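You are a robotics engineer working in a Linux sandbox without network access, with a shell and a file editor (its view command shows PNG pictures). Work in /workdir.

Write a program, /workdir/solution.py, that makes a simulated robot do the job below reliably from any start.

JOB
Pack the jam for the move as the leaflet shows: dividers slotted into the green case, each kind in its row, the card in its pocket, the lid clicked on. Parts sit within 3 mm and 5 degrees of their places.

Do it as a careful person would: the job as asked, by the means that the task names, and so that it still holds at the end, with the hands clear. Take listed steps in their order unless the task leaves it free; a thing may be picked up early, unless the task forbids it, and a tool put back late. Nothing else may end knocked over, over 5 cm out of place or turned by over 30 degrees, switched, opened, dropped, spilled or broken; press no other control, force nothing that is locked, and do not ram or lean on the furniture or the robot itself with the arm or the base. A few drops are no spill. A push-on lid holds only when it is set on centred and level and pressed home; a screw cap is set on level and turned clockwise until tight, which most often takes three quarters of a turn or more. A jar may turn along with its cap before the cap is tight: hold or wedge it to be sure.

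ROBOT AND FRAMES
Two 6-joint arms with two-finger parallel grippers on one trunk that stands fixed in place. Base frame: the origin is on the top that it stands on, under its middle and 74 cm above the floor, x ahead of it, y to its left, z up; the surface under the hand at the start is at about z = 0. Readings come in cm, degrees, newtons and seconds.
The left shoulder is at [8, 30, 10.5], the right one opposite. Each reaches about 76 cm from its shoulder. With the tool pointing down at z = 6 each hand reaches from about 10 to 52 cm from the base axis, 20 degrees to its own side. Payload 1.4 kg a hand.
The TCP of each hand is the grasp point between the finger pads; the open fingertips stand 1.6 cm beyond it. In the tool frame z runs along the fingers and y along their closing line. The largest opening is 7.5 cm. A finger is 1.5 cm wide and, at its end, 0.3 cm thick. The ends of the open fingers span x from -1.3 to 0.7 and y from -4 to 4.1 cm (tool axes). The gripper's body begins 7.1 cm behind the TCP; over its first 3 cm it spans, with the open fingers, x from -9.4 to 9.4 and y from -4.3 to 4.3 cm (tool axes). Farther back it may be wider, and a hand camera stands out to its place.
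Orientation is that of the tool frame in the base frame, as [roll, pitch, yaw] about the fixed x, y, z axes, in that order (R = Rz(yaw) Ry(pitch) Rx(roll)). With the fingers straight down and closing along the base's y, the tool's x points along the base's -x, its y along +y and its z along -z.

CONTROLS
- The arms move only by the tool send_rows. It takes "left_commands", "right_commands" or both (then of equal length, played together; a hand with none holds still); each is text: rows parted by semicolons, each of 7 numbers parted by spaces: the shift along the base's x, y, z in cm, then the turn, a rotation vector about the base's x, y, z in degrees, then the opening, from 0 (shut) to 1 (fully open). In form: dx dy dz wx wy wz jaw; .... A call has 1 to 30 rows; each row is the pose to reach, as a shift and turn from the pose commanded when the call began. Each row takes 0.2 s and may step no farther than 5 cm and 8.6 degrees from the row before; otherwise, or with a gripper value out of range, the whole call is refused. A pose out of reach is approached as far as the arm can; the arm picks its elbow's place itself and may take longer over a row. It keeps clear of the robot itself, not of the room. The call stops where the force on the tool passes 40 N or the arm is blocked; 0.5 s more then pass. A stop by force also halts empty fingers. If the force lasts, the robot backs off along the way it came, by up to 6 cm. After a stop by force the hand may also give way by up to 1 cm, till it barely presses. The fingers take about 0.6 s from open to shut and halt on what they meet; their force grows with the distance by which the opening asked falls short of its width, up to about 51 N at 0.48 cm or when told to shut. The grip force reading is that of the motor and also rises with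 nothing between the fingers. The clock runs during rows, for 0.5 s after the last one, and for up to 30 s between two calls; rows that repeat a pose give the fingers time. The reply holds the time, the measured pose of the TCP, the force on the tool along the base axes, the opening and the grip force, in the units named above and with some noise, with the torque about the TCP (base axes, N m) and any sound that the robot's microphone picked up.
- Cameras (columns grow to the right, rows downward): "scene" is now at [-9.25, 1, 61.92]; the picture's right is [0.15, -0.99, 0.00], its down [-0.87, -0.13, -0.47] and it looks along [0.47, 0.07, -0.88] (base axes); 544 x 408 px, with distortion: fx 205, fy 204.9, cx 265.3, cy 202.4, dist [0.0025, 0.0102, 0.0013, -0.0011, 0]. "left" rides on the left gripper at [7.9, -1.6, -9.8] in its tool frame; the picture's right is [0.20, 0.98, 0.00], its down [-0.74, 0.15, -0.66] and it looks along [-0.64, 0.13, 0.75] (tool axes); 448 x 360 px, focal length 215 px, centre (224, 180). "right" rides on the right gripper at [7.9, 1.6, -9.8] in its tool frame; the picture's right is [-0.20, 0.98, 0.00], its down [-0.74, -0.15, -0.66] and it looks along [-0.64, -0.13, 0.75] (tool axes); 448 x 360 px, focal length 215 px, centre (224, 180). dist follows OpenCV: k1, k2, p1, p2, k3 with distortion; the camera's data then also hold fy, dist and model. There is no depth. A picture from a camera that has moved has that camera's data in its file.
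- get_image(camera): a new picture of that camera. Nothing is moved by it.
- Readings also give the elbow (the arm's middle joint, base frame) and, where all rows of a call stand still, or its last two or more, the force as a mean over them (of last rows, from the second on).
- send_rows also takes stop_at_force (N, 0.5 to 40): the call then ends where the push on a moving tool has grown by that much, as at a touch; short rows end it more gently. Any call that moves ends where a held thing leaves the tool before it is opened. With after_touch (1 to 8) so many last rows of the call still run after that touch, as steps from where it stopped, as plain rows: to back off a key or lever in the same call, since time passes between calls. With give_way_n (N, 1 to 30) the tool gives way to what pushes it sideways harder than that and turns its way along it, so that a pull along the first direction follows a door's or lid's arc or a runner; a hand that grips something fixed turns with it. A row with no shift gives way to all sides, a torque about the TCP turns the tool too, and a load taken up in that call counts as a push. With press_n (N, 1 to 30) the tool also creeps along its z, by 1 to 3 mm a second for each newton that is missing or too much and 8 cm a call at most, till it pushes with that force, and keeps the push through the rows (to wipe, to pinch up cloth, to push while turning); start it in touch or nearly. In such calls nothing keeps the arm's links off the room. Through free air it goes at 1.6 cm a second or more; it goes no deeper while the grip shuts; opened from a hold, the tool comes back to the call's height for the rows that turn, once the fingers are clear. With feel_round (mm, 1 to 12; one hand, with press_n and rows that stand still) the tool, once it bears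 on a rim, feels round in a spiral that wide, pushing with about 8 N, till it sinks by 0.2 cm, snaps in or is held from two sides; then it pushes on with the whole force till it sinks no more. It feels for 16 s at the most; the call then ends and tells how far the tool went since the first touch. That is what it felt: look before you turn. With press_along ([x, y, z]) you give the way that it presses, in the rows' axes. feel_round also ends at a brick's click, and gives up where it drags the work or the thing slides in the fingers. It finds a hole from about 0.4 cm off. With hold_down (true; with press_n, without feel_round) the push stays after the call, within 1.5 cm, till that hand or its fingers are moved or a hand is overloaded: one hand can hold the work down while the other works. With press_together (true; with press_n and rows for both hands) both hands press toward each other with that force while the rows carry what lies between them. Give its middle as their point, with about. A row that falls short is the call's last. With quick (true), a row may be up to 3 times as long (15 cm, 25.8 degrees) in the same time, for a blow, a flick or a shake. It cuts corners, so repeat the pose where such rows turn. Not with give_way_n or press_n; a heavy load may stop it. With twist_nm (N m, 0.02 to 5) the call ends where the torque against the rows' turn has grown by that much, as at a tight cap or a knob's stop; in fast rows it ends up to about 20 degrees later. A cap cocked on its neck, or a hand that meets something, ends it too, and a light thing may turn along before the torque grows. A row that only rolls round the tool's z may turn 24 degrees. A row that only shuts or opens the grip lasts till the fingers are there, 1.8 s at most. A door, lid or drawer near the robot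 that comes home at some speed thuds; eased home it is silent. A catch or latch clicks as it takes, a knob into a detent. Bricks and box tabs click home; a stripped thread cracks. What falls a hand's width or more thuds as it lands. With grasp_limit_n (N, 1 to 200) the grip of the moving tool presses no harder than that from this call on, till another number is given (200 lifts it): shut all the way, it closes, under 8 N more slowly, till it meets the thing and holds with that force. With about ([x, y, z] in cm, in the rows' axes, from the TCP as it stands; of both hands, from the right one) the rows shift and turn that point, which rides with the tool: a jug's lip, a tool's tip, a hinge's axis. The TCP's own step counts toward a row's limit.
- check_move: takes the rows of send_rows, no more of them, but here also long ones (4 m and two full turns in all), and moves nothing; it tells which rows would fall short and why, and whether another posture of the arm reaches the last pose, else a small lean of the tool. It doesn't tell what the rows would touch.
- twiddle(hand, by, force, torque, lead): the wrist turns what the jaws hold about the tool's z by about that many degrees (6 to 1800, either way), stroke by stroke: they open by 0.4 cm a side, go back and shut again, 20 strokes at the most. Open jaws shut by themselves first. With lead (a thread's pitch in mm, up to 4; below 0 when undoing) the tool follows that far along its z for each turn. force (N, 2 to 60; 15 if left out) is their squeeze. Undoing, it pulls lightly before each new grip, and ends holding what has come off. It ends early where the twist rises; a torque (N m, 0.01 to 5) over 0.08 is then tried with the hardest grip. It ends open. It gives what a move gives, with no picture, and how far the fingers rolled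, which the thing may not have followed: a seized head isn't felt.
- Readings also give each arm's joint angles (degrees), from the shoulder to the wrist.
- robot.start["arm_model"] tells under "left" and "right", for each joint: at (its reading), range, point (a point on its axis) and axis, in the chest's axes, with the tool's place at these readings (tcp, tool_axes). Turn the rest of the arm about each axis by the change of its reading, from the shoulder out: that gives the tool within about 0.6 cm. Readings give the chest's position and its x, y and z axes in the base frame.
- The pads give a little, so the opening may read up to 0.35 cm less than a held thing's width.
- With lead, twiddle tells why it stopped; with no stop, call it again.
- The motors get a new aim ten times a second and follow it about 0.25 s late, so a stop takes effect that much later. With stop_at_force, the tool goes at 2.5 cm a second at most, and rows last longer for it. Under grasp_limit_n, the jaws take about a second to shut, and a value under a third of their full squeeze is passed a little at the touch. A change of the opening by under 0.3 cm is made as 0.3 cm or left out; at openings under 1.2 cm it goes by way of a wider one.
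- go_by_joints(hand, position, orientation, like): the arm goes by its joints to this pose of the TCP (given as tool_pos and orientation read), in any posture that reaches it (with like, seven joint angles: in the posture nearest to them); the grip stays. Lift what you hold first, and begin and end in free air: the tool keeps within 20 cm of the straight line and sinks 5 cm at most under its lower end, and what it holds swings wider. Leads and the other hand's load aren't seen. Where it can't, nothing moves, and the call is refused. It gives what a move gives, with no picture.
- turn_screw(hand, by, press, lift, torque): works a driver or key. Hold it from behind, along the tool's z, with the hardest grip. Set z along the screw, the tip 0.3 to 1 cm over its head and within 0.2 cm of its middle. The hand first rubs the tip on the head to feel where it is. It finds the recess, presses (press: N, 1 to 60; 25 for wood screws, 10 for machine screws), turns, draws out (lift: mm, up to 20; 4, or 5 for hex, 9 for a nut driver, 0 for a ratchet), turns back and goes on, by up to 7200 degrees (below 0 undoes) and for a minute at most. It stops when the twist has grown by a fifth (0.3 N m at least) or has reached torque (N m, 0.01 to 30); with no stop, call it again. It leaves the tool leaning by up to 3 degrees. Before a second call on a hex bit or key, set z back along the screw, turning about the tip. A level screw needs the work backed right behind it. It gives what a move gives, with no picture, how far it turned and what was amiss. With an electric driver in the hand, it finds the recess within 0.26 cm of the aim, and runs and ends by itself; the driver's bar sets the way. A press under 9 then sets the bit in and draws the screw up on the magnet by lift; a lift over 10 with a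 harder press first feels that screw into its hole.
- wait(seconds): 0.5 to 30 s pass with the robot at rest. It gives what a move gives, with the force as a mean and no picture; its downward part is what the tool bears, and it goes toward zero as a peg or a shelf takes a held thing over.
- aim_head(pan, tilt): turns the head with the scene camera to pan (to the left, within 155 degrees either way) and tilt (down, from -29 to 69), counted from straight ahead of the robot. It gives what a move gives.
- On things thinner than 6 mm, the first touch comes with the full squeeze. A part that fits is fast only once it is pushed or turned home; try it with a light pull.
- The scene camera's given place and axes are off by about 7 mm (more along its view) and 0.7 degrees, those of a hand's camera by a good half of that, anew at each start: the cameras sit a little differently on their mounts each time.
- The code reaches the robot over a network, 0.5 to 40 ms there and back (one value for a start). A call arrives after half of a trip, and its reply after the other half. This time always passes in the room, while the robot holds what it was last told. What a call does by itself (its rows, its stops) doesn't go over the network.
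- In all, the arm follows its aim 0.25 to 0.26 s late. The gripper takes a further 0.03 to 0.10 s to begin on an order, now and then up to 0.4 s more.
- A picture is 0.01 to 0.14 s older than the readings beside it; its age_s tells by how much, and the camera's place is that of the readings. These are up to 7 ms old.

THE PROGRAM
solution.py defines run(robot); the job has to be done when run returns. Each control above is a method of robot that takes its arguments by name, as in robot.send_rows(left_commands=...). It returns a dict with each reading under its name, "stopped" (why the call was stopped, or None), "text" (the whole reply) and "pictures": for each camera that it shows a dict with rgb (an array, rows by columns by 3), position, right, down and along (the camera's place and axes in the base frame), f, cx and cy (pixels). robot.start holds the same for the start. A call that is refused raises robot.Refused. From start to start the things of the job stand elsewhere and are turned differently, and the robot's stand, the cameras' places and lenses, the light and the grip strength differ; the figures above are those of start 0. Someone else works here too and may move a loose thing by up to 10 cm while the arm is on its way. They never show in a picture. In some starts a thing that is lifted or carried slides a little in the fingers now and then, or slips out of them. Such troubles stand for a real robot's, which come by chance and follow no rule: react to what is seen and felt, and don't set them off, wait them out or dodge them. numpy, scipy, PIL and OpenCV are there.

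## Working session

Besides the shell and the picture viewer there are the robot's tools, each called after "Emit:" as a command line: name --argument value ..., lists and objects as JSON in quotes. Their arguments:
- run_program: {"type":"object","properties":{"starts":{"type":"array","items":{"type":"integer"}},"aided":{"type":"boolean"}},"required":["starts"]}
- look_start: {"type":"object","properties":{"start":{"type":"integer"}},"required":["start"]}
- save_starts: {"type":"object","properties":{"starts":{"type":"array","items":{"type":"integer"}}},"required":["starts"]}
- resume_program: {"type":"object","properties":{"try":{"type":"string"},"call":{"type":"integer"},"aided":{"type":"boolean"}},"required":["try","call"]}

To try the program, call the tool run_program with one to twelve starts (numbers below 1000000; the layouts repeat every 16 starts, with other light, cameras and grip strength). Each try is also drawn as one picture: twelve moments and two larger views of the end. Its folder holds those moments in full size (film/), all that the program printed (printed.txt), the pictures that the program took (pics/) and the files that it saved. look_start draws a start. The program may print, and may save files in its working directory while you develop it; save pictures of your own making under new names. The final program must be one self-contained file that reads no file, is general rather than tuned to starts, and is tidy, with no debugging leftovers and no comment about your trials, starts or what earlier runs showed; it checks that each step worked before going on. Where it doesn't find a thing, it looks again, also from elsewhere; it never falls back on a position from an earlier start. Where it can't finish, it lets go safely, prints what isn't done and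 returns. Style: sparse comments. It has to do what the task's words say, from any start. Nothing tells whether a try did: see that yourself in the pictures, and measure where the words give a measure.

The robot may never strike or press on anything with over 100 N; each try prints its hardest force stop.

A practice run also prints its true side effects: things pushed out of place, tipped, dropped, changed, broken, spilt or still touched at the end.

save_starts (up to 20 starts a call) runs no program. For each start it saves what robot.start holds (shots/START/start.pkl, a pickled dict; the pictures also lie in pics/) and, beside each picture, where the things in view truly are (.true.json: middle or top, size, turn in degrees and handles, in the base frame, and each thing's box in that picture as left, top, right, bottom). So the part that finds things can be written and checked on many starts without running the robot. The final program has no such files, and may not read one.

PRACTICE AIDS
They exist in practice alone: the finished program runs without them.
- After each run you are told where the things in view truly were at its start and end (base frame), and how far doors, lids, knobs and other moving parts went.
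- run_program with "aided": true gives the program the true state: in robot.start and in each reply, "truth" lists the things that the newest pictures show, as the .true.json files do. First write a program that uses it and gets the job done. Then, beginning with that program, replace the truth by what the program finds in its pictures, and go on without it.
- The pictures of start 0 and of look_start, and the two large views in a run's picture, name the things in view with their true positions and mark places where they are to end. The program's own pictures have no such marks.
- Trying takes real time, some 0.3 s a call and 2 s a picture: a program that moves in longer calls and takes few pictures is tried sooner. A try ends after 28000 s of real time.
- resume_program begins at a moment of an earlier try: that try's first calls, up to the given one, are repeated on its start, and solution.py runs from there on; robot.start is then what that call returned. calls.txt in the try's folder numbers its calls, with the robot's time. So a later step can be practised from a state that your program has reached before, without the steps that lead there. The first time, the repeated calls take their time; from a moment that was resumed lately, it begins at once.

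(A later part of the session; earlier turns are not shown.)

```bash
cd /workdir && cat src/arm.py src/dbg.py src/ex10.py src/ex11.py src/ex6.py src/ex9.py
```

```text
# ---------------------------------------------------------------- arms

PAD = np.array([-0.05, 0, 0.85])


class Trouble(Exception):
    pass


class Lost(Trouble):
    def __init__(self, thing, how='is not where it was'):
        super().__init__('the %s %s' % (thing.name, how))
        self.thing = thing


def fingers(points, width):
    """Points of the +y finger, given from its pad, on both fingers."""
    points = np.add(points, [0, width / 2, 0])
    return np.vstack([points, points * [1, -1, 1]])


class Arm:
    """Moves one arm. Joint angles q are as read; poses are the best guess of the true ones."""
    STIFFNESS = np.array([80, 80, 80, 10, 10, 10])
    FRICTION = np.array([0.25, 0.25, 0.3, 0.3, 0.35, 0.45])
    PLAY = np.array([0.14, 0, 0, 0, 0.06, 0.03])
    RIPPLE = np.array([0.07, 0.08, 0.1, 0.15, 0.12, 0.15])
    MOUNT = pose(Rotation.from_matrix([[-0.2028, -0.7385, -0.643], [0.9792, -0.153, -0.1332],
                                       [0, -0.6567, 0.7541]]).as_matrix(), [7.86, 1.62, -9.72])
    FINGER = np.array([(0.57, 0.28, 1.52), (0.6, 0.75, -1.23), (0.62, 2.53, -5.5), (0.62, 2.53, -7),
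                       (0.32, 0.01, 1.55), (-0.98, -0.03, 0.97), (-5.67, 0.28, -4.22)])
    FINGER_SKIN = np.array([(0.45, 0.28, 1.5), (0.45, 0, 1.5), (-1, 0.35, 0.95), (0.6, 0.5, 0.2), (0.6, 0.75, -1.2),
                            (0.6, 1.3, -2.6), (0.6, 1.9, -4), (0.6, 2.5, -5.5), (-2, 0.5, -0.2), (-3.2, 0.8, -1.5),
                            (-4.4, 1.3, -2.9), (-5.7, 1.8, -4.2), (-2.5, 2, -4.5)])
    BODY = np.array([(x, y, -8.2, 2.2) for x in (-1.5, -7) for y in (-4, 0, 4)]
                    + [(-4.4, 0, -11.5, 4.5), (-4.4, 0, -16, 4), (3, 0, -11.5, 1.5)])

    def __init__(self, world, name):
        self.world, self.name, self.belief = world, name, world.belief
        self.chain = Chain(world.robot.start['arm_model'][name])
        self.slot = self.belief.add(np.r_[np.zeros(12), 0.3, 0.15, 0.9, np.zeros(6)],
                                    np.r_[[4] * 6, [0.5] * 9, self.RIPPLE])
        self.mount = self.MOUNT
        if name == 'left':
            self.mount = np.diag([1, -1, 1, 1]) @ self.MOUNT @ np.diag([-1, 1, 1, 1])
        self.read(world.robot.start)
        self.aim, self.command, self.q_seen = self.chain.fk(self.q), self.q, self.q
        self.jaw, self.squeeze, self.held, self.held_width = 1.0, 200, None, 0.0
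        self.slack, self.bias, self.lift = np.zeros(6), np.zeros(6), 0.0

    def read(self, reply):
        R = Rotation.from_euler('xyz', reply[self.name + '_orientation'], degrees=True).as_matrix()
        self.q = self.chain.ik(pose(R, reply[self.name + '_tool_pos']))
        self.width, self.force = reply[self.name + '_width'], np.array(reply[self.name + '_force'])

    # The true joint angles differ from the readings by offsets, slopes, sag and a local ripple.

    def error(self, q, x=None):
        x = self.belief.x[self.slot] if x is None else x
        T, joints = self.chain.links(q)
        reach = norm((joints - self.chain.base)[..., :2])
        mass = 0.82 * reach[..., 3] + 0.18 * norm((T[..., :3, 3] - self.chain.base)[..., :2])
        lever = np.stack([mass + 0.6 * reach[..., 1], mass - reach[..., 1], mass - reach[..., 2]], -1)
        sag = (x[..., 12:15] * lever / [40, 25, 8]) @ np.eye(6)[1:4]
        return x[..., :6] + x[..., 6:12] * (q - [0, 10, 90, 70, 0, 0]) / 60 + sag + x[..., 15:]

    def true_q(self, x=None):
        return self.q + self.error(self.q, x) - self.PLAY * self.slack

    @property
    def T(self):
        return self.chain.fk(self.true_q())

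    def forward(self, q):
        return self.chain.links(q + self.error(q))

    def solve(self, T):
        q = self.chain.ik(T)
        return q - self.error(q - self.belief.x[self.slot[:6]])

    def solve_leaning(self, T, pivot, margin=1.5, most=45):
        """Joint angles for poses T, leant outward about `pivot` (tool frame) as far as reach needs."""
        point = T[..., :3, :3] @ pivot + T[..., :3, 3]
        away = point - self.chain.base
        bearing = spin(2, np.degrees(np.arctan2(away[..., 1], away[..., 0])))[..., None, :, :]
        leans = most * np.linspace(0, 1, 16) ** 2
        R = bearing @ spin(1, -leans) @ np.swapaxes(bearing, -1, -2) @ T[..., None, :3, :3]
        q = self.solve(pose(R, point[..., None, :] - R @ pivot))
        ok = self.chain.margin(q) > margin
        first = ok.argmax(-1)
        return (np.take_along_axis(q, first[..., None, None], -2)[..., 0, :],
                np.where(ok.any(-1), leans[first], np.inf))

    def hand(self, width):
        """Centres and radii of spheres that stand for the hand, in the tool frame."""
        tips = fingers(self.FINGER_SKIN, width)
        hand = np.vstack([np.c_[tips, np.zeros(len(tips))], self.BODY, np.r_[self.mount[:3, 3] + [0.4, 0, -0.8], 1.9]])
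        return hand[:, :3], hand[:, 3]

    def spheres(self, q, width):
        """Centres and radii for the hand, then the same for the upper arm and the forearm."""
        (T, joints), (hand, radii) = self.forward(q), self.hand(width)
        steps = np.linspace(0, 1, 5)[:, None]
        links = np.concatenate([joints[..., i:i + 1, :] * (1 - steps) + joints[..., i + 1:i + 2, :] * steps
                                for i in (0, 1)], -2)
        return apply(T, hand), radii, links, 4.5

    def clearance(self, q, width=None, ignore=(), load=None, floor=0.0):
        """Least distance of the arm and its load (points in the tool frame) from everything else."""
        hand, radii, links, thickness = self.spheres(q, self.width if width is None else width)
        if load is not None:
            hand = np.concatenate([hand, apply(self.forward(q)[0], load)], -2)
            radii = np.r_[radii, np.zeros(len(load))]
        own = norm(hand[..., None, :] - links[..., None, :4, :]).min(-1) - thickness - 1
        room = np.minimum(np.minimum(self.world.room(hand, ignore, self), own), hand[..., 2] - floor) - radii
        far = self.world.room(links[..., 3:, :], self.world.things, self) - thickness
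        return np.minimum(room.min(-1), far.min(-1))

    def strain(self, q):
        """How awkward postures are; infinite at the joints' limits."""
        margin = self.chain.margin(q)
        return np.where(margin > 2, 4 / np.maximum(margin, 2) + (q[..., 4] / 30) ** 2 + (q[..., 5] / 127) ** 2, np.inf)

    def load(self):
        return apply(self.held.local, self.held.skin) if self.held else None

    # Motion

    def give(self, q):
        """How far the soft joints yield to each newton that the pads bear, in degrees."""
        height = (self.chain.fk(q[..., None, :] + np.eye(7, 6) * 1e-3) @ np.r_[PAD, 1])[..., 2]
        return np.degrees(np.degrees(height[..., :6] - height[..., 6:]) * 10 / self.STIFFNESS)

    def send(self, path, lift=None):
        """Commands rows of joint angles and upward forces; returns why the robot stopped, if it did."""
        lift = np.full(len(path), self.lift) if lift is None else lift
        aims = np.clip(path + self.give(path) * lift[:, None], self.chain.lo + 0.3, self.chain.hi - 0.3)
        for chunk in np.array_split(np.arange(len(path)), -(-len(path) // 20)):
            part, poses, before = path[chunk], moved(self.chain.fk(aims[chunk]), self.bias), self.q
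            rows = np.c_[gap(self.aim, poses), np.full(len(part), self.jaw)]
            text = '; '.join(' '.join('%.3f' % value for value in row) for row in rows)
            reply = self.world.robot.send_rows(**{self.name + '_commands': text})
            self.world.note(reply)
            for step in np.diff(np.vstack([before, part[:-3], self.q]), axis=0):
                self.slack = np.clip(self.slack + step / np.maximum(self.PLAY, 0.05), -1, 1)
            stop = reply['stopped'] or next((key for key in reply if 'out of reach' in key), None)
            if stop:
                self.aim, self.command, self.bias = self.chain.fk(self.q), self.q, np.zeros(6)
            else:
                self.aim, self.command = poses[-1], part[-1]
            if self.held and ('left the tool' in (stop or '') or self.width < max(self.held_width - 0.6, 0.07)):
                raise Lost(self.drop(), 'slipped out of the fingers')
            if stop:
                return stop
        return None

    def drop(self):
        thing, self.held, self.lift = self.held, None, 0.0
        thing.lose()
        return thing

    def follow(self, waypoints, speed):
        """Eases through joint waypoints, leading each joint by its friction."""
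        knots = np.vstack([self.command, waypoints])
        fine = np.linspace(0, len(knots) - 1, 30 * len(knots))
        dense = np.stack([np.interp(fine, np.arange(len(knots)), column) for column in knots.T], 1)
        poses = self.chain.fk(dense)
        steps = gap(poses[:-1], poses[1:])
        length = np.r_[0, np.cumsum(np.maximum(norm(steps[:, :3]), norm(steps[:, 3:]) / 1.8) / speed + 1e-9)]
        rows = np.arange(int(length[-1]) + 3)
        pace = np.cumsum(np.minimum(np.minimum(rows + 1, len(rows) - rows), 2.5))
        path = np.stack([np.interp(pace / pace[-1] * length[-1], length, column) for column in dense.T], 1)
        trend = path - np.vstack([self.q, self.q, self.q, path])[:len(path)]
        return self.send(path + (self.FRICTION + self.PLAY) * np.tanh(trend / 0.1))

    def line(self, T, pivot=np.zeros(3), speed=2.0):
        """Takes `pivot` (tool frame) straight to its place at pose T, leaning only where it must."""
        start = self.T @ pose(p=pivot)
        step = gap(start, T @ pose(p=pivot))
        parts = np.linspace(0, 1, int(norm(step[:3]) + norm(step[3:]) / 5) + 2)[1:]
        poses = np.array([moved(start, step * part) for part in parts]) @ pose(p=-pivot)
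        path, lean = self.solve_leaning(poses, pivot)
        if np.isinf(lean).any():
            raise Trouble('the %s arm is at the end of its reach' % self.name)
        return self.follow(path, speed)

    def settle(self, T, pivot=np.zeros(3), within=0.08, tries=4):
        """Shakes the joints free of their friction until the readings put the tool at T."""
        goal = self.solve_leaning(T, pivot)[0]
        want = self.chain.fk(goal)
        if norm(gap(self.chain.fk(self.q), want) / [1, 1, 1, 3, 3, 3]) > 0.6:
            self.line(T, pivot)
        shake = np.outer(np.linspace(0.6, 0, 6) * [1, -1, 1, -1, 1, -1], [1, 1, -1, 1, 1, 1])
        for attempt in range(tries + 1):
            now = self.chain.fk(self.q - self.PLAY * self.slack)
            off = norm(gap(now @ pose(p=pivot), want @ pose(p=pivot)) * [1, 1, 0.6, 0.1, 0.1, 0.13])
            if off < within or attempt == tries:
                return off
            self.bias = self.bias + np.clip(0.7 * gap(now, want), -0.3, 0.3) * (attempt > 0)
            self.send(goal + shake)

    def travel(self, goal):
        """Goes to joint angles by the shortest of some lifted routes that keeps clear."""
        def lifted(q, height, pull):
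            T = self.forward(q)[0]
            inward = (self.chain.base - T[:3, 3]) * [1, 1, 0]
            T = pose(p=UP * height + inward * (pull - 28 * pull / norm(inward))) @ T
            via, lean = self.solve_leaning(T, np.zeros(3), 3)
            return via if np.isfinite(lean) else q

        best, load, ignore = (-np.inf, None), self.load(), [self.held]
        ends = self.clearance(np.array([self.q, goal]), None, ignore, load, JAR_TOP)
        for height, pull in [(0, 0), (2, 0), (4, 0), (3, 0.5), (7, 0), (7, 0.5), (7, 1), (12, 0), (12, 1), (17, 1)]:
            knots = np.array([self.q, lifted(self.q, height, pull), lifted(goal, height, pull), goal])
            path = np.vstack([np.linspace(a, b, n) for a, b, n in zip(knots, knots[1:], (6, 40, 6))])
            tips = self.forward(path)[0][:, :3, 3]
            wanted = np.minimum(2.0, np.minimum(ends[0] - 0.2 + 0.2 * norm(tips - tips[0]),
                                                ends[1] - 0.2 + 0.2 * norm(tips - tips[-1])))
            spare = (self.clearance(path, None, ignore, load, JAR_TOP) - wanted).min()
            if spare > best[0]:
                best = spare, knots
            if spare >= 0:
                break
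        if best[0] < -1.2:
            raise Trouble('the %s arm has no free way' % self.name)
        self.bias = np.zeros(6)
        stop = self.follow(best[1][1:], 3.0 if self.held else 4.0)
        if stop:
            raise Trouble('the %s arm was stopped: %s' % (self.name, stop))

    def open_to(self, width, squeeze=200):
        limit = {'grasp_limit_n': squeeze} if squeeze != self.squeeze else {}
        self.jaw, self.squeeze = min(width / 7.5, 1.0), squeeze
        rows = '; '.join(['0 0 0 0 0 0 %.3f' % self.jaw] * 2)
        self.world.note(self.world.robot.send_rows(**{self.name + '_commands': rows}, **limit))

    def parking(self, bearing=100):
        goal = self.solve(flat(*self.chain.base[:2], bearing * self.chain.side) @ pose(DOWN, (24, 0, 14)))
        return np.clip(goal, self.chain.lo + 3, self.chain.hi - 3)

    def park(self, bearing=100):
        if np.abs(self.parking(bearing) - self.q).max() > 8:
            self.travel(self.parking(bearing))

    # The hand camera

    def calibrate_camera(self):
        """Finds how the camera sits on its mount from the fingers' edges at three openings."""
        start, prior, x = self.mount, np.diag([0.35, 0.35, 0.5, 0.35, 0.35, 0.35]) ** 2, np.zeros(6)
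        near = -self.chain.side
        for width in (7.5, 4.2, 1.6):
            self.open_to(width)
            pic = self.world.picture(self.name)
            edges = [(a, b, n, side) for a, b, n in ((0, 1, 12), (1, 2, 24)) for side in (1, -1)]
            edges += [(6, 5, 24, -near), (5, 4, 3, -near)] * (width > 3.5) + [(6, 5, 24, near)] * (width > 7)
            points, ways = [], []
            for a, b, n, side in edges:
                a, b = (self.FINGER[[a, b]] + [0, self.width / 2, 0]) * [1, side, 1]
                points.append(a + np.linspace(0.12, 0.88, n)[:, None] * (b - a))
                ways.append(np.tile((b - a) / norm(b - a) * side, (n, 1)))
            points, ways = np.vstack(points), np.vstack(ways)

            def place(y):
                return inv(start @ twist(x + y))

            fit = Fit(pic, lambda y, _: [(dark, points, picture_normals(pic, place(y), points, ways)[1])],
                      place, prior, (25, 20, 14, 10, 5, 3, 2) if not x.any() else (6, 3, 2))
            if fit.share > 0.5:
                x, prior = x + fit.x, fit.cov + np.eye(6) * 1e-5
        self.mount = start @ twist(x)
        return x.any()

    def look(self):
        """A picture from the hand, with the gripper masked."""
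        pic = self.world.picture(self.name)
        self.belief.fade(self.slot[15:], 0.9 * np.exp(-norm(self.q - self.q_seen) / 30), self.RIPPLE)
        self.q_seen, pic.T, pic.arm = self.q, self.T @ self.mount, self
        pic.hidden[283:] = 1
        F = self.FINGER
        for part in ([F[0], F[1], F[4], F[5], F[0] * [1, 0, 1], F[1] * [1, 0, 1], F[5] + [0, 0.35, 0], (-3, 0, -1.3)],
                     [F[1], F[2], F[3], F[6], F[1] * [1, 0, 1], F[3] * [1, 0, 1], (-3, 0, -1.3), (-5.7, 1.5, -5)]):
            for finger in np.split(fingers(part, self.width), 2):
                pic.hide(apply(inv(self.mount), finger), 2)
        return pic


import sys, pickle, time, traceback, functools
np.set_printoptions(precision=2, suppress=True, linewidth=190)
LOG, TRUTH, T0 = [], {}, time.time()
TN = {'case': 'jam case', 'rack': 'slotted block', 'lid': 'clear lid', 'card': 'fragile card'}
def truth_pose(t):
    T = flat(*t['centre'][:2], t['yaw'], t['foot_top_z'][0])
    return T @ shift(0, .6) if t['name'] == 'jam case' else T
def tr_of(th, tr=None):
    n = TN.get(th.name, th.name.replace(' jar', ' jam jar'))
    c = [t for t in (TRUTH.get('now') if tr is None else tr) or [] if t['name'] == n]
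    mid = apply(th.T, UP * th.bulk[-1][2] / 2)
    return min(c, key=lambda t: norm(mid - t['centre'])) if c else None
def rel(w, th):
    """true - believed middle of a thing, relative to the case, in the case's axes; yaw error; true tilt"""
    t, c = tr_of(th), tr_of(w.case) or TRUTH.get('case')
    if not t or not c: return ''
    TRUTH['case'] = c
    C = truth_pose(c); mid = apply(th.T, UP * th.bulk[-1][2] / 2)
    e = apply(inv(C), t['centre']) - apply(inv(w.case.T), mid)
    y = wrap(t['yaw'] - c['yaw'] - heading(th.T) + heading(w.case.T), 180) if 'jar' not in th.name else 0
    return ' | true %s err %s yaw %.1f tilt %.1f/%.1f' % (apply(inv(C), t['centre']), e, y, t['tilt'], tilt(th.T))
def off(th):
    t = tr_of(th, [t for l in LOG[-3:] for t in l['truth'] or []])
    return '| true %s tilt %.0f/%.0f' % (np.array(t['centre']) - apply(th.T, th.middle), t['tilt'], tilt(th.T)) if t else '| unseen'
class Spy:
    def __init__(s, r): s.r, s.start, s.n, s.clock = r, r.start, 0, 0
    def __getattr__(s, k):
        if k == 'Refused': return s.r.Refused
        def call(**a):
            s.n += 1; rep = getattr(s.r, k)(**a); s.clock = rep.get('clock', s.clock)
            if k == 'get_image': TRUTH['now'] = rep.get('truth')
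            for l in rep.get('text', '').split('\n'):
                if 'sound' in l or 'heard' in l or 'click' in l: print('HEARD', s.n, l, rep['right_force'], rep['left_force'])
            if rep.get('stopped'): print('STOP', s.n, rep['stopped'][:70])
            return rep
        return call
def state(w):
    return dict(things=[(t.known, t.T, t.carrier.name if t.carrier else None, t.local) for t in w.things], leaflet=w.leaflet,
                arms=[(a.q, a.width, a.mount, a.slack) for a in w.arms], x=w.belief.x.copy())
def hook(cls, name, after=None, before=None):
    f = getattr(cls, name)
    def g(*a, **k):
        if before: before(*a, **k)
        r = f(*a, **k)
        if after: after(r, *a, **k)
        return r
    setattr(cls, name, g)
def keep(w, pic, tag):
    pic.n = w.robot.n
    LOG.append(dict(tag=tag, n=w.robot.n, pic={k: (cv2.imencode('.png', v.astype(np.uint8))[1] if k in ('rgb', 'hidden') else v.copy()) for k, v in vars(pic).items() if k not in ('arm', 'n')}, truth=TRUTH.get('now'), state=state(w)))
    if len(LOG) % 50 == 0: flush()
def flush():
    i = (len(LOG) - 1) // 50; pickle.dump(LOG[50 * i:], open('log%02d.pkl' % i, 'wb'))
    if len(LOG) % 50 == 0:
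        for l in LOG: l['pic'] = None
OUT, BRIEF = sys.stdout, []
class Tee:
    f, line = open('debug.txt', 'w'), ''
    def write(s, x):
        s.f.write(x); s.line += x
        if s.line.endswith('\n'):
            if not s.line.startswith((' ', 'PLAN')): BRIEF.append(s.line)
            s.line = ''; s.f.flush()
    def flush(s): pass
def save(w):
    def pack(o): return {k: ('@', (w.things + w.arms + [Table]).index(v)) if isinstance(v, (Thing, Arm)) or v is Table else v for k, v in vars(o).items() if k not in ('world', 'belief', 'chain', 'shapes', 'robot', 'arms', 'things', 'plates', 'jars', 'troubles')}
    pickle.dump(dict(objs=[pack(o) for o in w.things + w.arms + [w, w.belief]], model=w.robot.start['arm_model']), open('ckpt_%d.pkl' % w.robot.n, 'wb'))
def restore(robot, run, n):
    d = pickle.load(open('/workdir/runs/%s/ckpt_%d.pkl' % (run, n), 'rb')); s = Spy(robot); s.start = dict(robot.start, arm_model=d['model']); s.n = n
    if 'left_tool_pos' not in s.start: s.start.update(robot.wait(seconds=0.5)); s.n += 1
    w = Packer(s); all_ = w.things + w.arms
    for o, v in zip(all_ + [w, w.belief], d['objs']):
        for k, x in v.items(): setattr(o, k, (all_ + [Table])[x[1]] if isinstance(x, tuple) and len(x) == 2 and isinstance(x[0], str) else x)
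    return w
def debug_run(robot, body, resume=None):
    sys.stdout = Tee()
    hook(Arm, 'look', lambda r, a: keep(a.world, r, a.name))
    hook(World, 'mask_arms', lambda r, w, p: keep(w, p, 'scene'))
    hook(World, 'measure', lambda r, w, p, t, *a, **k: print('  %d see %s %s %s %.2f/%d' % (p.n, t.name, r[0].x[:6], r[0].x[6:], r[0].share, r[0].count)))
    hook(World, 'refit', lambda r, w, p, t, *a, **k: k or len(a) > 3 or print('  %d refit %s %s %.2f/%d z %.2f%s' % (p.n, t.name, r[0].x, r[0].share, r[0].count, t.T[2, 3], rel(w, t))))
    hook(Arm, 'settle', lambda r, a, *x, **k: print('  settle %.2f lift %.2f' % (r, a.lift - a.give(a.q)[1:4] @ (a.q - a.command + a.give(a.q) * 0)[1:4] / (a.give(a.q)[1:4] ** 2).sum()), a.bias[:3]))
    hook(Packer, 'plan', lambda r, w, *a: print('PLAN %.1f %s %s %s t=%.0f/%.0f' % (r[0], r[1].name, r[2].name, r[4:], w.robot.clock, time.time() - T0)))
    hook(World, 'seek', lambda r, w, p, t: print(' SEEK %s %.2f' % (t.name, 0), t.known, w.belief.x[t.slot]))
    hook(Packer, 'relay', lambda r, w, *a: print('RELAY %.1f' % r[0], r[1].name, r[2].name, r[3].T[:3, 3], r[4:]))
    hook(Packer, 'check_load', lambda r, w, a, *x: norm(gap(TRUTH['l'], a.held.local) * [1, 1, 1, .1, .1, .1]) > .3 and print('SLID', w.robot.n, a.held.name, gap(TRUTH['l'], a.held.local)), lambda w, a, *x: TRUTH.update(l=a.held.local))
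    hook(Stray, 'search', lambda r, s: print(' STRAY', s.world.robot.n, s.thing.name, '%.2f' % r[0], apply(r[1], s.thing.middle), r[1][2, :3], 't=%.0f' % (time.time() - T0)))
    hook(Packer, 'locate', lambda r, w, t, s: print('LOCATED', w.robot.n, t.name, t.known and (apply(t.T, t.middle).round(1), t.T[2, :3].round(1), not t.carrier), off(t)))
    hook(Packer, 'plan_rescue', lambda r, w, t: print('RESCUE', r[0].name, GRIPS[t.name].index(r[1]), r[1].pads[r[3], :3, 3], 'tilt %.0f' % tilt(r[1].at(t.T)[r[2], r[3]])))
    hook(Packer, 'plan_handover', lambda r, w, a, b, s: print('HANDOVER', w.robot.n, GRIPS[a.held.name].index(r[1]), r[0].round(), 't=%.0f' % (time.time() - T0)))
    hook(Packer, 'pinpoint', lambda r, w, p, t, s: print('  %d pin %s %.2f' % (p.n, t.name, s), gap(np.eye(4), inv(t.local) @ r), off(t)))
    hook(Packer, 'grasp', lambda r, w, a, *x: print(' GRASP', w.robot.n, a.width))
    hook(Packer, 'recover', None, lambda w, t: print('TROUBLE', w.robot.n, t))
    hook(Packer, 'put', None, lambda w, a, s: print(' PUT', w.robot.n, 'width', a.width))
    hook(Packer, 'bring', None, lambda w, *a: (save(w), print(' CKPT', w.robot.n)))
    hook(Packer, 'look_around', None, lambda w, *a: (save(w), print(' CKPT', w.robot.n)))
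    hook(Packer, 'misfit', lambda r, w, a, t, s: print(' DONE' if apply(a.T, PAD)[2] > 9 else ' MISFIT' + ' held' * bool(a.held), t.name, r[0], '%.2f' % r[1], rel(w, t)))
    hook(Arm, 'drop', lambda r, a: print('DROP', a.world.robot.n, a.name, r.name, r.T[:3, 3], 'pad', apply(a.T, PAD)), lambda a: print('drop from', a.held.T[:3, 3]))
    w = restore(robot, *resume) if resume else Packer(Spy(robot))
    try: body(w)
    except Exception: print(' '.join(l.strip() for l in traceback.format_exc().split('\n') if '~' not in l and '^' not in l)[-350:])
    finally:
        flush(); sys.stdout = OUT; print(''.join(BRIEF)[-1500:])
        print('END t=%.0f/%.0f' % (w.robot.clock, time.time() - T0))
def final(w):
    tr = TRUTH.get('now') or []; c = [t for t in tr if t['name'] == 'jam case']
    if not c: return
    out = ''
    for t in tr:
        if t['name'] in ('jam case', 'slotted block', 'jam leaflet'): continue
        p = apply(inv(truth_pose(c[0])), t['centre'])
        if 'jar' in t['name']: want = np.round(p / CELL) * CELL * [1, 0, 0] + [0, {'c': CELL, 'p': 0, 'f': -CELL}[t['name'][0]], 3.8]
        else: want = {'w': [0, np.sign(p[1]) * 2.95, 2.6], 'b': [np.sign(p[0]) * 2.95, 0, 2.6], 'f': [0, -10.3, 3.8], 'c': [0, 0, 7.2]}[t['name'][0]]
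        e = norm(p - want); out += ' %s%.0f' % (t['name'][0] + ('j' if 'jar' in t['name'] else ''), e * 100) + ('/%d' % t['tilt'] if t['tilt'] > 1 else '')
    print('FINAL', out)
def report(r, w, pictures):
    tr = [t for l in LOG if l['tag'] == 'scene' for t in l['truth'] or []]
    out = ''
    for th in [w.case, w.lid, w.plates[0]] + w.jars:
        t = tr_of(th, tr)
        if t: out += ' %.1f/%s' % (norm(truth_pose(t)[:2, 3] - th.xy), '%.0f' % wrap(t['yaw'] - heading(th.T), 360 if th is w.case else 180) if 'jar' not in th.name else (th.carrier is Table) * 'F') if th.known else ' --'
    print(' SURVEY', w.pocket.round(), out)
# fake drops: each thing named in CHANCE falls once, some rows after its first grasp
FUSE, DONE, RNG = [None], set(), [None]
def light(r, w, arm, thing, *a):
    RNG[0] = RNG[0] or np.random.default_rng(int(abs(w.robot.start['left_force'][0] * 1e3 + w.robot.start['right_tool_pos'][2] * 1e4)) + SEED)
    FUSE[0] = None
    if id(thing) not in DONE and thing.name in CHANCE:
        DONE.add(id(thing))
        if RNG[0].random() < CHANCE[thing.name]: FUSE[0] = int(RNG[0].uniform(*ROWS))
hook(Packer, 'grasp', light)
plain_send = Arm.send
def send(a, path, lift=None):
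    k = FUSE[0]
    if k is None or not a.held or lift is not None: return plain_send(a, path, lift)
    if k >= len(path):
        FUSE[0] -= len(path); return plain_send(a, path)
    FUSE[0] = None
    if k > 16: plain_send(a, path[:k - 16]); path, k = path[k - 16:], 16
    path, held, jaw = path[:k + 3], a.held, (a.held_width + 1.2) / 7.5
    a.jaw, a.held = np.where(np.arange(len(path)) < k, 0, jaw), None
    plain_send(a, path); a.open_to(jaw * 7.5); a.open_to(0); a.held = held
    raise Lost(a.drop(), 'FAKE fell')
Arm.send = send
def body(w):
    steps = [s for s in w.steps() if s[0][0].name not in SKIP]
    try:
        w.prepare()
        for s in steps: w.fill(*s)
    except (Trouble, w.robot.Refused) as e: print('GIVE UP', e)
    finally:
        w.finish(); w.scene_pictures(); final(w)
PLATES = ['white divider', 'blue divider', 'card']
CHANCE, ROWS, SEED, SKIP = dict.fromkeys(PLATES, 1.0), (4, 28), 0, list(KINDS) + ['lid']
def body(w):
    hook(World, 'survey', report)
    steps = list(w.steps())
    try:
        if RESUME:
            for things, sites in steps:
                for site in sites: site.thing = next((t for t in things if t.carrier is w.case and norm(t.T[:2, 3] - site.T[:2, 3]) < 1 and abs(wrap(heading(t.T) - heading(site.T))) < 45), None)
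            steps = [s for s in steps if not all(site.thing for site in s[1])]
        else: w.prepare()
        for s in steps: w.fill(*s)
    except (Trouble, w.robot.Refused) as e: print('GIVE UP', e)
    finally:
        w.finish(); w.scene_pictures(); final(w)
RESUME = None
def run(robot): debug_run(robot, body, RESUME)
RNG, COUNT = np.random.default_rng(1), {}
def nth(k):
    COUNT[k] = COUNT.get(k, 0) + 1; return COUNT[k]
def displace(w, t, d):
    a = RNG.uniform(0, 6.28); w.belief.x[t.slot] += [d * np.cos(a), d * np.sin(a), RNG.uniform(-3, 3)]; print('FAKE MOVE', w.robot.n, t.name, d)
def before_approach(w, arm, thing, *a):
    n = nth(thing.name)
    if (thing.name, n) == ('white divider', 2): displace(w, w.rack, 5)
    if (thing.name, n) == ('peach jar', 1): displace(w, thing, 4)
    if (thing.name, n) == ('lid', 1): displace(w, thing, 7)
def after_take(r, w, arm, thing, *a):
    n = nth('t' + thing.name)
    if (thing.name, n) in (('blue divider', 1), ('lid', 1)): displace(w, w.case, 5)
    if (thing.name, n) in (('cherry jar', 1), ('peach jar', 2), ('fig jar', 1)) and not thing.fallen:
        x, y = np.meshgrid(np.arange(18, 44, 2), np.arange(0, 50, 2) * arm.chain.side); P = np.stack([x, y, 0 * x + 20], -1).reshape(-1, 3) * [1., 1, .1]
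        room = np.min([distance(P, t.T, t.bulk[0]) for t in w.present() if t is not thing and not t.carrier] + [norm(P - arm.chain.base) - 12], 0); p = P[room.argmax()]
        b = np.degrees(np.arctan2(*(p - arm.chain.base)[1::-1]))
        for _ in range(50):
            a = RNG.uniform(0, 360); T = pose(spin(2, a) @ spin(1, 32) @ spin(2, b - a), p * [1, 1, 0] + UP * 2) @ inv(thing.local)
            if arm.chain.margin(arm.solve(T)) > 5: break
        w.hover(arm, shift(z=6) @ T, PAD); arm.line(T, PAD); arm.held, arm.lift = None, 0; arm.open_to(7.5); thing.lose(); print('FAKE DROP', w.robot.n, thing.name, p[:2])
        raise Lost(thing, 'was toppled')
hook(Packer, 'approach', None, before_approach); hook(Packer, 'take', after_take)
```

```bash
cd /workdir && ls runs | tail -12; for d in runs/022*; do echo == $d; cat $d/printed.txt | cut -c1-200 | tail -32; done 2>/dev/null | head -220
```

```text
021_start0
021_start1
021_start11
021_start3
021_start4
021_start5
022_start0
022_start1
022_start11
022_start3
022_start4
022_start5
== runs/022_start0
drop from [35.08  6.35  9.58]
DROP 74 left white divider [35.12  6.29  0.  ] pad [34.54  7.31 12.87]
TROUBLE 74 the white divider FAKE fell
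LOCATED 93 white divider (array([37.3, -1.1,  0.1]), array([-0.,  1.,  0.]), False) | true [0.03 0.38 0.15] tilt 90/90
TROUBLE 93 no hand can get at the white divider
LOCATED 112 white divider (array([37.2, -1.2, -0.1]), array([-0.,  1.,  0.]), False) | true [0.12 0.47 0.3 ] tilt 90/90
TROUBLE 112 no hand can get at the white divider
LOCATED 131 white divider (array([37.1, -1.2, -0.1]), array([-0.1,  1. ,  0. ]), False) | true [0.18 0.47 0.34] tilt 90/90
TROUBLE 131 no hand can get at the white divider
LOCATED 150 white divider (array([37.2, -1.2, -0.2]), array([-0.,  1., -0.]), False) | true [0.14 0.46 0.4 ] tilt 90/90
GIVE UP no hand can get at the white divider
FINAL  w1731/90 b2299 w2280 b2539 f3365 cj952 cj1020 cj979 pj662 pj1374 pj735 fj2170 fj420 fj1091 c4890

END t=268/241
== runs/022_start1
5  0.   2.2] tilt 162
HANDOVER 272 1 [ 53. -24. 133. -28.  -4. -22.] t=437
HANDOVER 290 0 [-76. -45. 133.   9.  -6.  58.] t=472
drop from [ 34.63 -19.05   5.71]
DROP 346 right blue divider [ 34.64 -19.05   0.  ] pad [ 33.44 -19.04   8.94]
TROUBLE 346 the blue divider FAKE fell
LOCATED 365 blue divider (array([ 35.3, -19.2,   3.3]), array([ 0.1, -0. ,  1. ]), False) | true [ 0.77 -0.03 -0.68] tilt 0/5
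RESCUE right 0 [-1.3  0.   3.3] tilt 175
drop from [ 32.47 -32.41  10.53]
DROP 410 right blue divider [ 32.48 -32.4    0.  ] pad [ 31.25 -32.41  13.81]
TROUBLE 410 the blue divider FAKE fell
LOCATED 428 blue divider (array([ 29.2, -38.3,   4.4]), array([ 0., -0.,  1.]), False) | true [ 1.3   0.17 -0.01] tilt 0/1
RESCUE right 0 [-1.3  0.   3.3] tilt 179
drop from [ 29.2  -39.35  10.14]
DROP 472 right card [ 29.05 -39.3    0.  ] pad [ 30.89 -38.74  16.22]
TROUBLE 472 the card FAKE fell
LOCATED 490 card (array([ 27.1, -38.4,   2.4]), array([-0.1,  1. , -0. ]), False) | true [ 1.29  0.27 -0.05] tilt 90/92
RESCUE right 2 [0.  0.  2.4] tilt 167
TROUBLE 504 the card is not where it was
LOCATED 523 card (array([ 25.8, -34.6,   2.5]), array([-0.1,  1. , -0. ]), False) | true [ 1.58  0.09 -0.06] tilt 90/91
RESCUE right 2 [0.  0.  2.4] tilt 165
HANDOVER 536 1 [ 48. -33. 125.  18.  -3.  75.] t=869
HANDOVER 554 1 [-60. -20. 137. -31.  -1.  45.] t=911
HANDOVER 571 0 [ 44. -36. 139.  -2.  -5.  88.] t=961
FINAL  w5 b11 w5 b11 f10 cj420 cj2403 cj1301 pj767 pj1462 pj2782 fj1591 fj2791 fj998 c4683

END t=1013/1219
== runs/022_start11
drop from [36.97 -5.93  5.9 ]
DROP 75 right white divider [36.97 -5.93  0.  ] pad [37.03 -7.29  9.21]
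TROUBLE 75 the white divider FAKE fell
LOCATED 95 white divider (array([36.9, -7.2,  5.1]), array([-0.3,  0. ,  1. ]), False) | true [ 0.01 -0.66  0.04] tilt 18/17
RESCUE left 0 [-1.3  0.   3.3] tilt 163
HANDOVER 113 2 [-51. -16. 106.  29.   0.  12.] t=156
HANDOVER 130 0 [ 50. -37. 123.  17.   2.  29.] t=194
SLID 150 white divider [-0.73  0.02 -1.4   0.06  1.64 -0.  ]
drop from [ 30.56 -15.12  11.12]
DROP 187 right white divider [ 30.56 -15.12   0.  ] pad [ 30.1  -16.37  14.42]
TROUBLE 187 the white divider FAKE fell
LOCATED 206 white divider (array([ 30.4, -22.5,   1.9]), array([-0.2,  1. , -0. ]), False) | true [-0.18 -0.51  0.09] tilt 91/90
RESCUE right 2 [-5.5  0.   2.2] tilt 147
HANDOVER 221 1 [ 60. -14. 138. -49.  -2.   5.] t=341
HANDOVER 238 0 [-67. -50. 127.  29.   9.  63.] t=377
SLID 257 white divider [ 2.99  0.    0.81  0.03  0.76 -0.03]
TROUBLE 325 the white divider does not go in
TROUBLE 392 the white divider does not go in
TROUBLE 482 the white divider does not go in
GIVE UP the white divider does not go in
FINAL  w5 b2144/7 w1520 b2331 f2872 cj325 cj2462 cj1930 pj2683 pj887 pj2063 fj1884 fj1211 fj1781 c4649

END t=871/1103
== runs/022_start3
drop from [ 38.62 -17.42  10.09]
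DROP 73 right white divider [ 38.62 -17.42   0.  ] pad [ 37.41 -17.83  13.26]
TROUBLE 73 the white divider FAKE fell
LOCATED 91 white divider (array([ 38.8, -16.9,   0.1]), array([ 0.1, -1. , -0. ]), False) | true [-0.33  1.38  0.09] tilt 90/91
TROUBLE 91 no hand can get at the white divider
LOCATED 109 white divider (array([ 38.8, -16.9,   0.2]), array([-0.1,  1. , -0. ]), False) | true [-0.26  1.36  0.03] tilt 90/92
TROUBLE 109 no hand can get at the white divider
LOCATED 127 white divider (array([ 38.8, -16.8,   0.1]), array([-0.1,  1. , -0. ]), False) | true [-0.3   1.33  0.1 ] tilt 90/91
TROUBLE 127 no hand can get at the white divider
LOCATED 145 white divider (array([ 38.7, -16.8,   0.3]), array([-0.1,  1. , -0. ]), False) | true [-0.19  1.32 -0.05] tilt 90/92
GIVE UP no hand can get at the white divider
FINAL  w1232/90 b2073 w2022 b2363 f2973 cj446 cj507 cj857 pj697 pj1954 pj1558 fj315 fj2320 fj3511 c4901

END t=252/223
== runs/022_start4
 true [ 0.9   0.36 -0.02] tilt 0/0
RESCUE right 0 [-1.3  0.   3.3] tilt 180
drop from [ 27.47 -38.12  10.08]
DROP 133 right white divider [ 27.48 -38.11   0.  ] pad [ 26.21 -38.33  13.3 ]
TROUBLE 133 the white divider FAKE fell
LOCATED 163 white divider (array([ 26.8, -39.3,   3.6]), array([ 0., -0.,  1.]), False) | true [ 0.86  0.75 -0.6 ] tilt 0/2
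RESCUE right 0 [-1.3  0.   3.3] tilt 178
drop from [ 36.72 -24.72   5.76]
DROP 216 right blue divider [ 36.73 -24.72   0.  ] pad [ 35.54 -24.87   9.06]
TROUBLE 216 the blue divider FAKE fell
LOCATED 235 blue divider (array([ 36.6, -24.5,   2.5]), array([-0. ,  0.1,  1. ]), False) | true [0.96 0.24 0.11] tilt 0/3
RESCUE right 0 [-1.3  0.   3.3] tilt 177
drop from [ 35.94 -18.84   7.86]
DROP 278 right blue divider [ 35.94 -18.84   0.  ] pad [ 34.73 -18.98  11.16]
TROUBLE 278 the blue divider FAKE fell
LOCATED 297 blue divider (array([ 37.3, -20.3,   4.9]), array([ 0., -1., -0.]), False) | true [0.83 0.29 0.21] tilt 90/91
RESCUE right 2 [5.5 0.  2.2] tilt 148
HANDOVER 310 1 [ 51. -36. 122.  16.  -5.  -7.] t=410
HANDOVER 328 0 [ -35.    5.   87.   57.   12. -101.] t=445
drop from [ 26.47 -48.05   8.09]
DROP 392 right card [ 26.49 -48.07   0.  ] pad [ 28.51 -48.04  14.09]
TROUBLE 392 the card FAKE fell
LOCATED 410 card (array([ 25.7, -48. ,   4.3]), array([0., 0., 1.]), False) | true [ 1.25  0.48 -0.1 ] tilt 1/0
RESCUE right 0 [2. 0. 6.] tilt 180
FINAL  w2 b12 w4 b10 f18 cj2371 cj1570 cj593 pj2305 pj1800 pj80 fj1450 fj2818 fj192 c4423

END t=664/716
== runs/022_start5
l
LOCATED 251 blue divider (array([ 27.5, -18.5,   2.3]), array([0. , 0.1, 1. ]), False) | true [-1.58 -0.22  0.3 ] tilt 0/4
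RESCUE right 0 [-1.3  0.   3.3] tilt 176
SLID 265 blue divider [-0.42 -0.03 -0.   -0.03  0.24 -0.06]
drop from [ 25.75 -12.92   9.25]
DROP 297 right blue divider [ 25.73 -12.93   0.  ] pad [ 24.45 -13.37  12.54]
TROUBLE 297 the blue divider FAKE fell
LOCATED 315 blue divider (array([ 28.3, -18.3,   5.1]), array([-0.,  1., -0.]), False) | true [-1.87 -0.32  0.16] tilt 90/91
RESCUE right 2 [5.5 0.  2.2] tilt 162
HANDOVER 328 1 [ 54. -11. 120. -14.  -7. -12.] t=479
HANDOVER 347 0 [-37. -24. 108.  46.  -2. -96.] t=527
drop from [ 25.12 -22.09  11.62]
DROP 399 right card [ 24.31 -22.35   0.  ] pad [ 24.3  -20.75  17.67]
TROUBLE 399 the card FAKE fell
LOCATED 416 card (array([ 21.7, -30.8,   0. ]), array([0.1, 1. , 0. ]), False) | true [-2.19 -0.25  0.19] tilt 90/89
TROUBLE 416 no hand can get at the card
LOCATED 432 card (array([ 21.7, -30.6,  -0.5]), array([ 0.1,  1. , -0. ]), False) | true [-2.2  -0.45  0.68] tilt 90/91
TROUBLE 432 no hand can get at the card
LOCATED 448 card (array([ 21.7, -30.7,  -0.4]), array([0.1, 1. , 0. ]), False) | true [-2.2  -0.44  0.61] tilt 90/89
TROUBLE 448 no hand can get at the card
LOCATED 464 card (array([ 21.7, -30.6,  -0.3]), array([0., 1., 0.]), False) | true [-2.2  -0.45  0.45] tilt 90/90
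GIVE UP no hand can get at the card
FINAL  w8 b18 w7 b4 f1322/90 cj2138 cj1196 cj2642 pj697 pj1286 pj2059 fj2880 fj2209 fj2612 c4848

END t=715/744
```

```bash
cd /workdir && cat dev.py show.py t30.py t31.py ed.py build.sh
```

```text
import pickle, json, glob, sys, numpy as np, cv2
from mont import mont
np.set_printoptions(precision=2,suppress=True,linewidth=170)
def load(*names):
    g={}
    exec(compile(''.join(open(f'/workdir/src/{n}.py').read() for n in names),'src','exec'),g)
    return g
def gam(x,g=0.7): return (255*(np.clip(x,0,255)/255.)**g).astype(np.uint8)
def canvas(pic,s=2): return cv2.resize(gam(pic.rgb[:,:,::-1]),None,fx=s,fy=s,interpolation=cv2.INTER_CUBIC)
def dots(im,uv,col,s=2,r=1):
    for p in np.asarray(uv).reshape(-1,2):
        if np.abs(p).max()<5000: cv2.circle(im,tuple(np.rint(((p+0.5)*s-0.5)*16).astype(int)),int(r*16),col,-1,cv2.LINE_AA,4)
def logs(run):
    L=[l for f in sorted(glob.glob(f'/workdir/runs/{run}/log??.pkl')) for l in pickle.load(open(f,'rb'))]
    return L
def mkpic(g,l):
    p=g['Picture'].__new__(g['Picture']); p.__dict__.update(l['pic']); p.rgb=cv2.imdecode(p.rgb,1).astype(np.float32); p.hidden=cv2.imdecode(p.hidden,0); p.arm=None; return p
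def mkworld(g,l=None,start=0):
    class Rb: pass
    Rb.start=pickle.load(open(f'/workdir/shots/{start}/start.pkl','rb')); w=g['Packer'](Rb())
    if l:
        s=l['state']; w.belief.x=s['x'].copy(); w.leaflet=s['leaflet']; by={'case':w.case,'rack':w.rack,'left':w.arms[0],'right':w.arms[1],None:None,'table':g['Table']}
        for a,(q,wd,m,sl) in zip(w.arms,s['arms']): a.q,a.width,a.mount,a.slack=q,wd,m,sl
        for t,(k,T,c,loc,*fl) in zip(w.things,s["things"]):
            t.known,t.seen,t.carrier,t.local=k,k,by[c],loc
            if c in('left','right'): by[c].held=t
    return w
from dev import *
g=load('kin','vis','things','arm','world','survey','strays','job','dbg'); globals().update(g)
ims=[];lab=[]
for a in sys.argv[1:]:
    r,ns=a.split(':'); L=logs(r)
    for n in map(int,ns.split(',')):
        l=min(L,key=lambda l:abs(l['n']-n)); w=mkworld(g,l); p=mkpic(g,l); im=canvas(p,1.25)
        for th in w.present():
            if th is not w.rack and apply(inv(p.T),th.T[:3,3])[2]>3 and (l['tag']=='scene' or norm(th.xy-p.T[:2,3])<22):
                for s in th.shapes:
                    for k,P,N in s.outline(p,inv(p.T)@th.T,True)[:1]: dots(im,p.pixels(apply(th.T,P[::2])),(255,0,255) if th.name!='fig jar' else (0,255,255),1.25,.8)
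        ims.append(im if l['tag']=='scene' else im[:360]); lab.append(f"{r[4:]} {l['n']}")
mont(ims,'v/a.png',3,1,labels=lab)
from dev import *
import time
g=load('kin','vis','things','arm','world','survey','strays','job'); globals().update(g)
for n,G in GRIPS.items(): print(n,[len(x.tool) for x in G],end='; ')
L=logs('019_start8'); print('\nplate widths',sorted(round(l['state']['arms'][1][1],2) for l in L if 'right' in [t[2] for t in l['state']['things'][3:8]])[:5])
l=min(L,key=lambda l:abs(l['n']-88)); rng=np.random.default_rng(0)
for k in range(9):
    w=mkworld(g,l); 
    for a in w.arms: a.q=a.parking()
    steps=list(w.steps()); i=[1,4,5][k%3]; th=steps[i][0][0]; sites=steps[i][1]
    while 1:
        T=flat(rng.uniform(15,45),rng.uniform(-40,40),rng.uniform(0,360),2.45 if i==5 else .15)@pose(spin(0,rng.choice([90,-90])))@pose(p=-th.middle)
        if w.room(apply(T,th.skin)*[1,1,0]+UP*2,[th]).min()>.3: break
    th.ride(Table,T); t0=time.time()
    try:
        arm,G,turn,grip=w.plan_rescue(th); tool=G.at(T)[turn,grip]
        print(th.name,th.xy,arm.name,GRIPS[th.name].index(G),G.pads[grip,:3,3],'tilt %.0f'%tilt(tool),'%.1fs'%(time.time()-t0),end=' ')
        arm.q=arm.solve(shift(z=8)@tool); arm.held=th; arm.width=G.width; th.ride(arm,inv(G.tool[grip])); t0=time.time()
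        other=w.arms[arm is w.arms[0]]
        if i==5: print('stop',w.stopover_for_load(arm,sites) is not None,end=' ')
        offer,G,turn,grip=w.plan_handover(arm,other,sites); arm.q=offer
        print('\n   HO',GRIPS[th.name].index(G),offer.round(),other.solve(G.at(th.T)[turn,grip]).round(),'tilts %.0f %.0f'%(tilt(arm.T),tilt(G.at(th.T)[turn,grip])),th.T[:3,3],'%.1fs'%(time.time()-t0))
    except Trouble as e: print(th.name,th.xy,e)
# offline Stray on logged look-overs: run[:k-th]
from dev import *
import time,re
g=load('kin','vis','things','arm','world','survey','strays','job','dbg'); globals().update(g)
def cases(r):
    L=logs(r); txt=open(f'runs/{r}/debug.txt').read()
    for m in re.finditer(r' STRAY (\d+) ([a-z ]+) (-?\d\.\d\d) \[([^\]]*)\]',txt):
        n=int(m[1]); P=[l for l in L if l['n']<=n]; V=[]
        for l in P[::-1]:
            if l['tag']=='scene' or len(V)==5: break
            V.insert(0,l)
        S=[l for l in P if l['tag']=='scene'][-3:]
        w=mkworld(g,V[-1]); th=next(t for t in w.things if t.name==m[2] and not t.known)
        yield n,w,th,[mkpic(g,l) for l in V],[mkpic(g,l) for l in S],[t for l in V+S for t in l['truth'] or []]
if __name__=='__main__':
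    ims=[];lab=[]
    for a in sys.argv[1:]:
        r,*k=a.split(':')
        for n,w,th,V,S,tr in cases(r):
            if k and str(n) not in k[0].split(','): continue
            t0=time.time(); score,T=w.pose_of(th,th.xy,V,S) if hasattr(w,'pose_of') else Stray(w,th,th.xy,V+S).search()
            th.ride(Table,T); PP=np.array([w.pinpoint(p,th,.7) for p in V]+[T]); ST=gap(np.eye(4),inv(T)@PP); T=T@twist(np.median(ST,0))@Stray.right_way_up(type("S",(),dict(thing=th,TELLTALES=Stray.TELLTALES)),zip(V,PP)); th.ride(Table,T); t=tr_of(th,tr); print("spread",ST[:-1].std(0),end=" ")
            print(r,n,th.name,'%.2f'%score,np.array(t['centre'])-apply(T,th.middle),'tilt %d/%.0f'%(t['tilt'],tilt(T)),'yaw %.0f'%wrap(t['yaw']-heading(T),180),'%.1fs'%(time.time()-t0))
            for p in V[::1 if len(sys.argv)<5 else 2]:
                im=canvas(p,1); u,v=p.pixels(apply(T,th.middle)).astype(int)
                for s in th.shapes:
                    for _,P,N in s.outline(p,inv(p.T)@T,False)[:3]: dots(im,p.pixels(apply(T,P[::2])),(255,0,255),1,.7)
                u=np.clip(u,130,318); v=np.clip(v,100,190); ims.append(im[v-100:v+100,u-130:u+130]); lab.append(f'{r[9:]} {n}')
    mont(ims[:36],'v/a.png',5 if len(sys.argv)<5 else 6,1,labels=lab)
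def sub(f,*pairs):
    f='/workdir/src/'+f+'.py'; s=open(f).read()
    for a,b in zip(pairs[::2],pairs[1::2]):
        assert s.count(a)==1,(f,a,s.count(a)); s=s.replace(a,b)
    open(f,'w').write(s)
def cut(f,a,b,new):
    f='/workdir/src/'+f+'.py'; s=open(f).read(); assert s.count(a)==1,(a,s.count(a)); i=s.index(a); j=s.index(b,i+len(a)) if b else len(s)
    open(f,'w').write(s[:i]+new+s[j:])
#!/bin/bash
cd /workdir/src; cat kin.py vis.py things.py arm.py world.py survey.py strays.py job.py $(for n in "$@"; do echo $n.py; done) > ../solution.py; python -m py_compile ../solution.py
python ../lint.py
```

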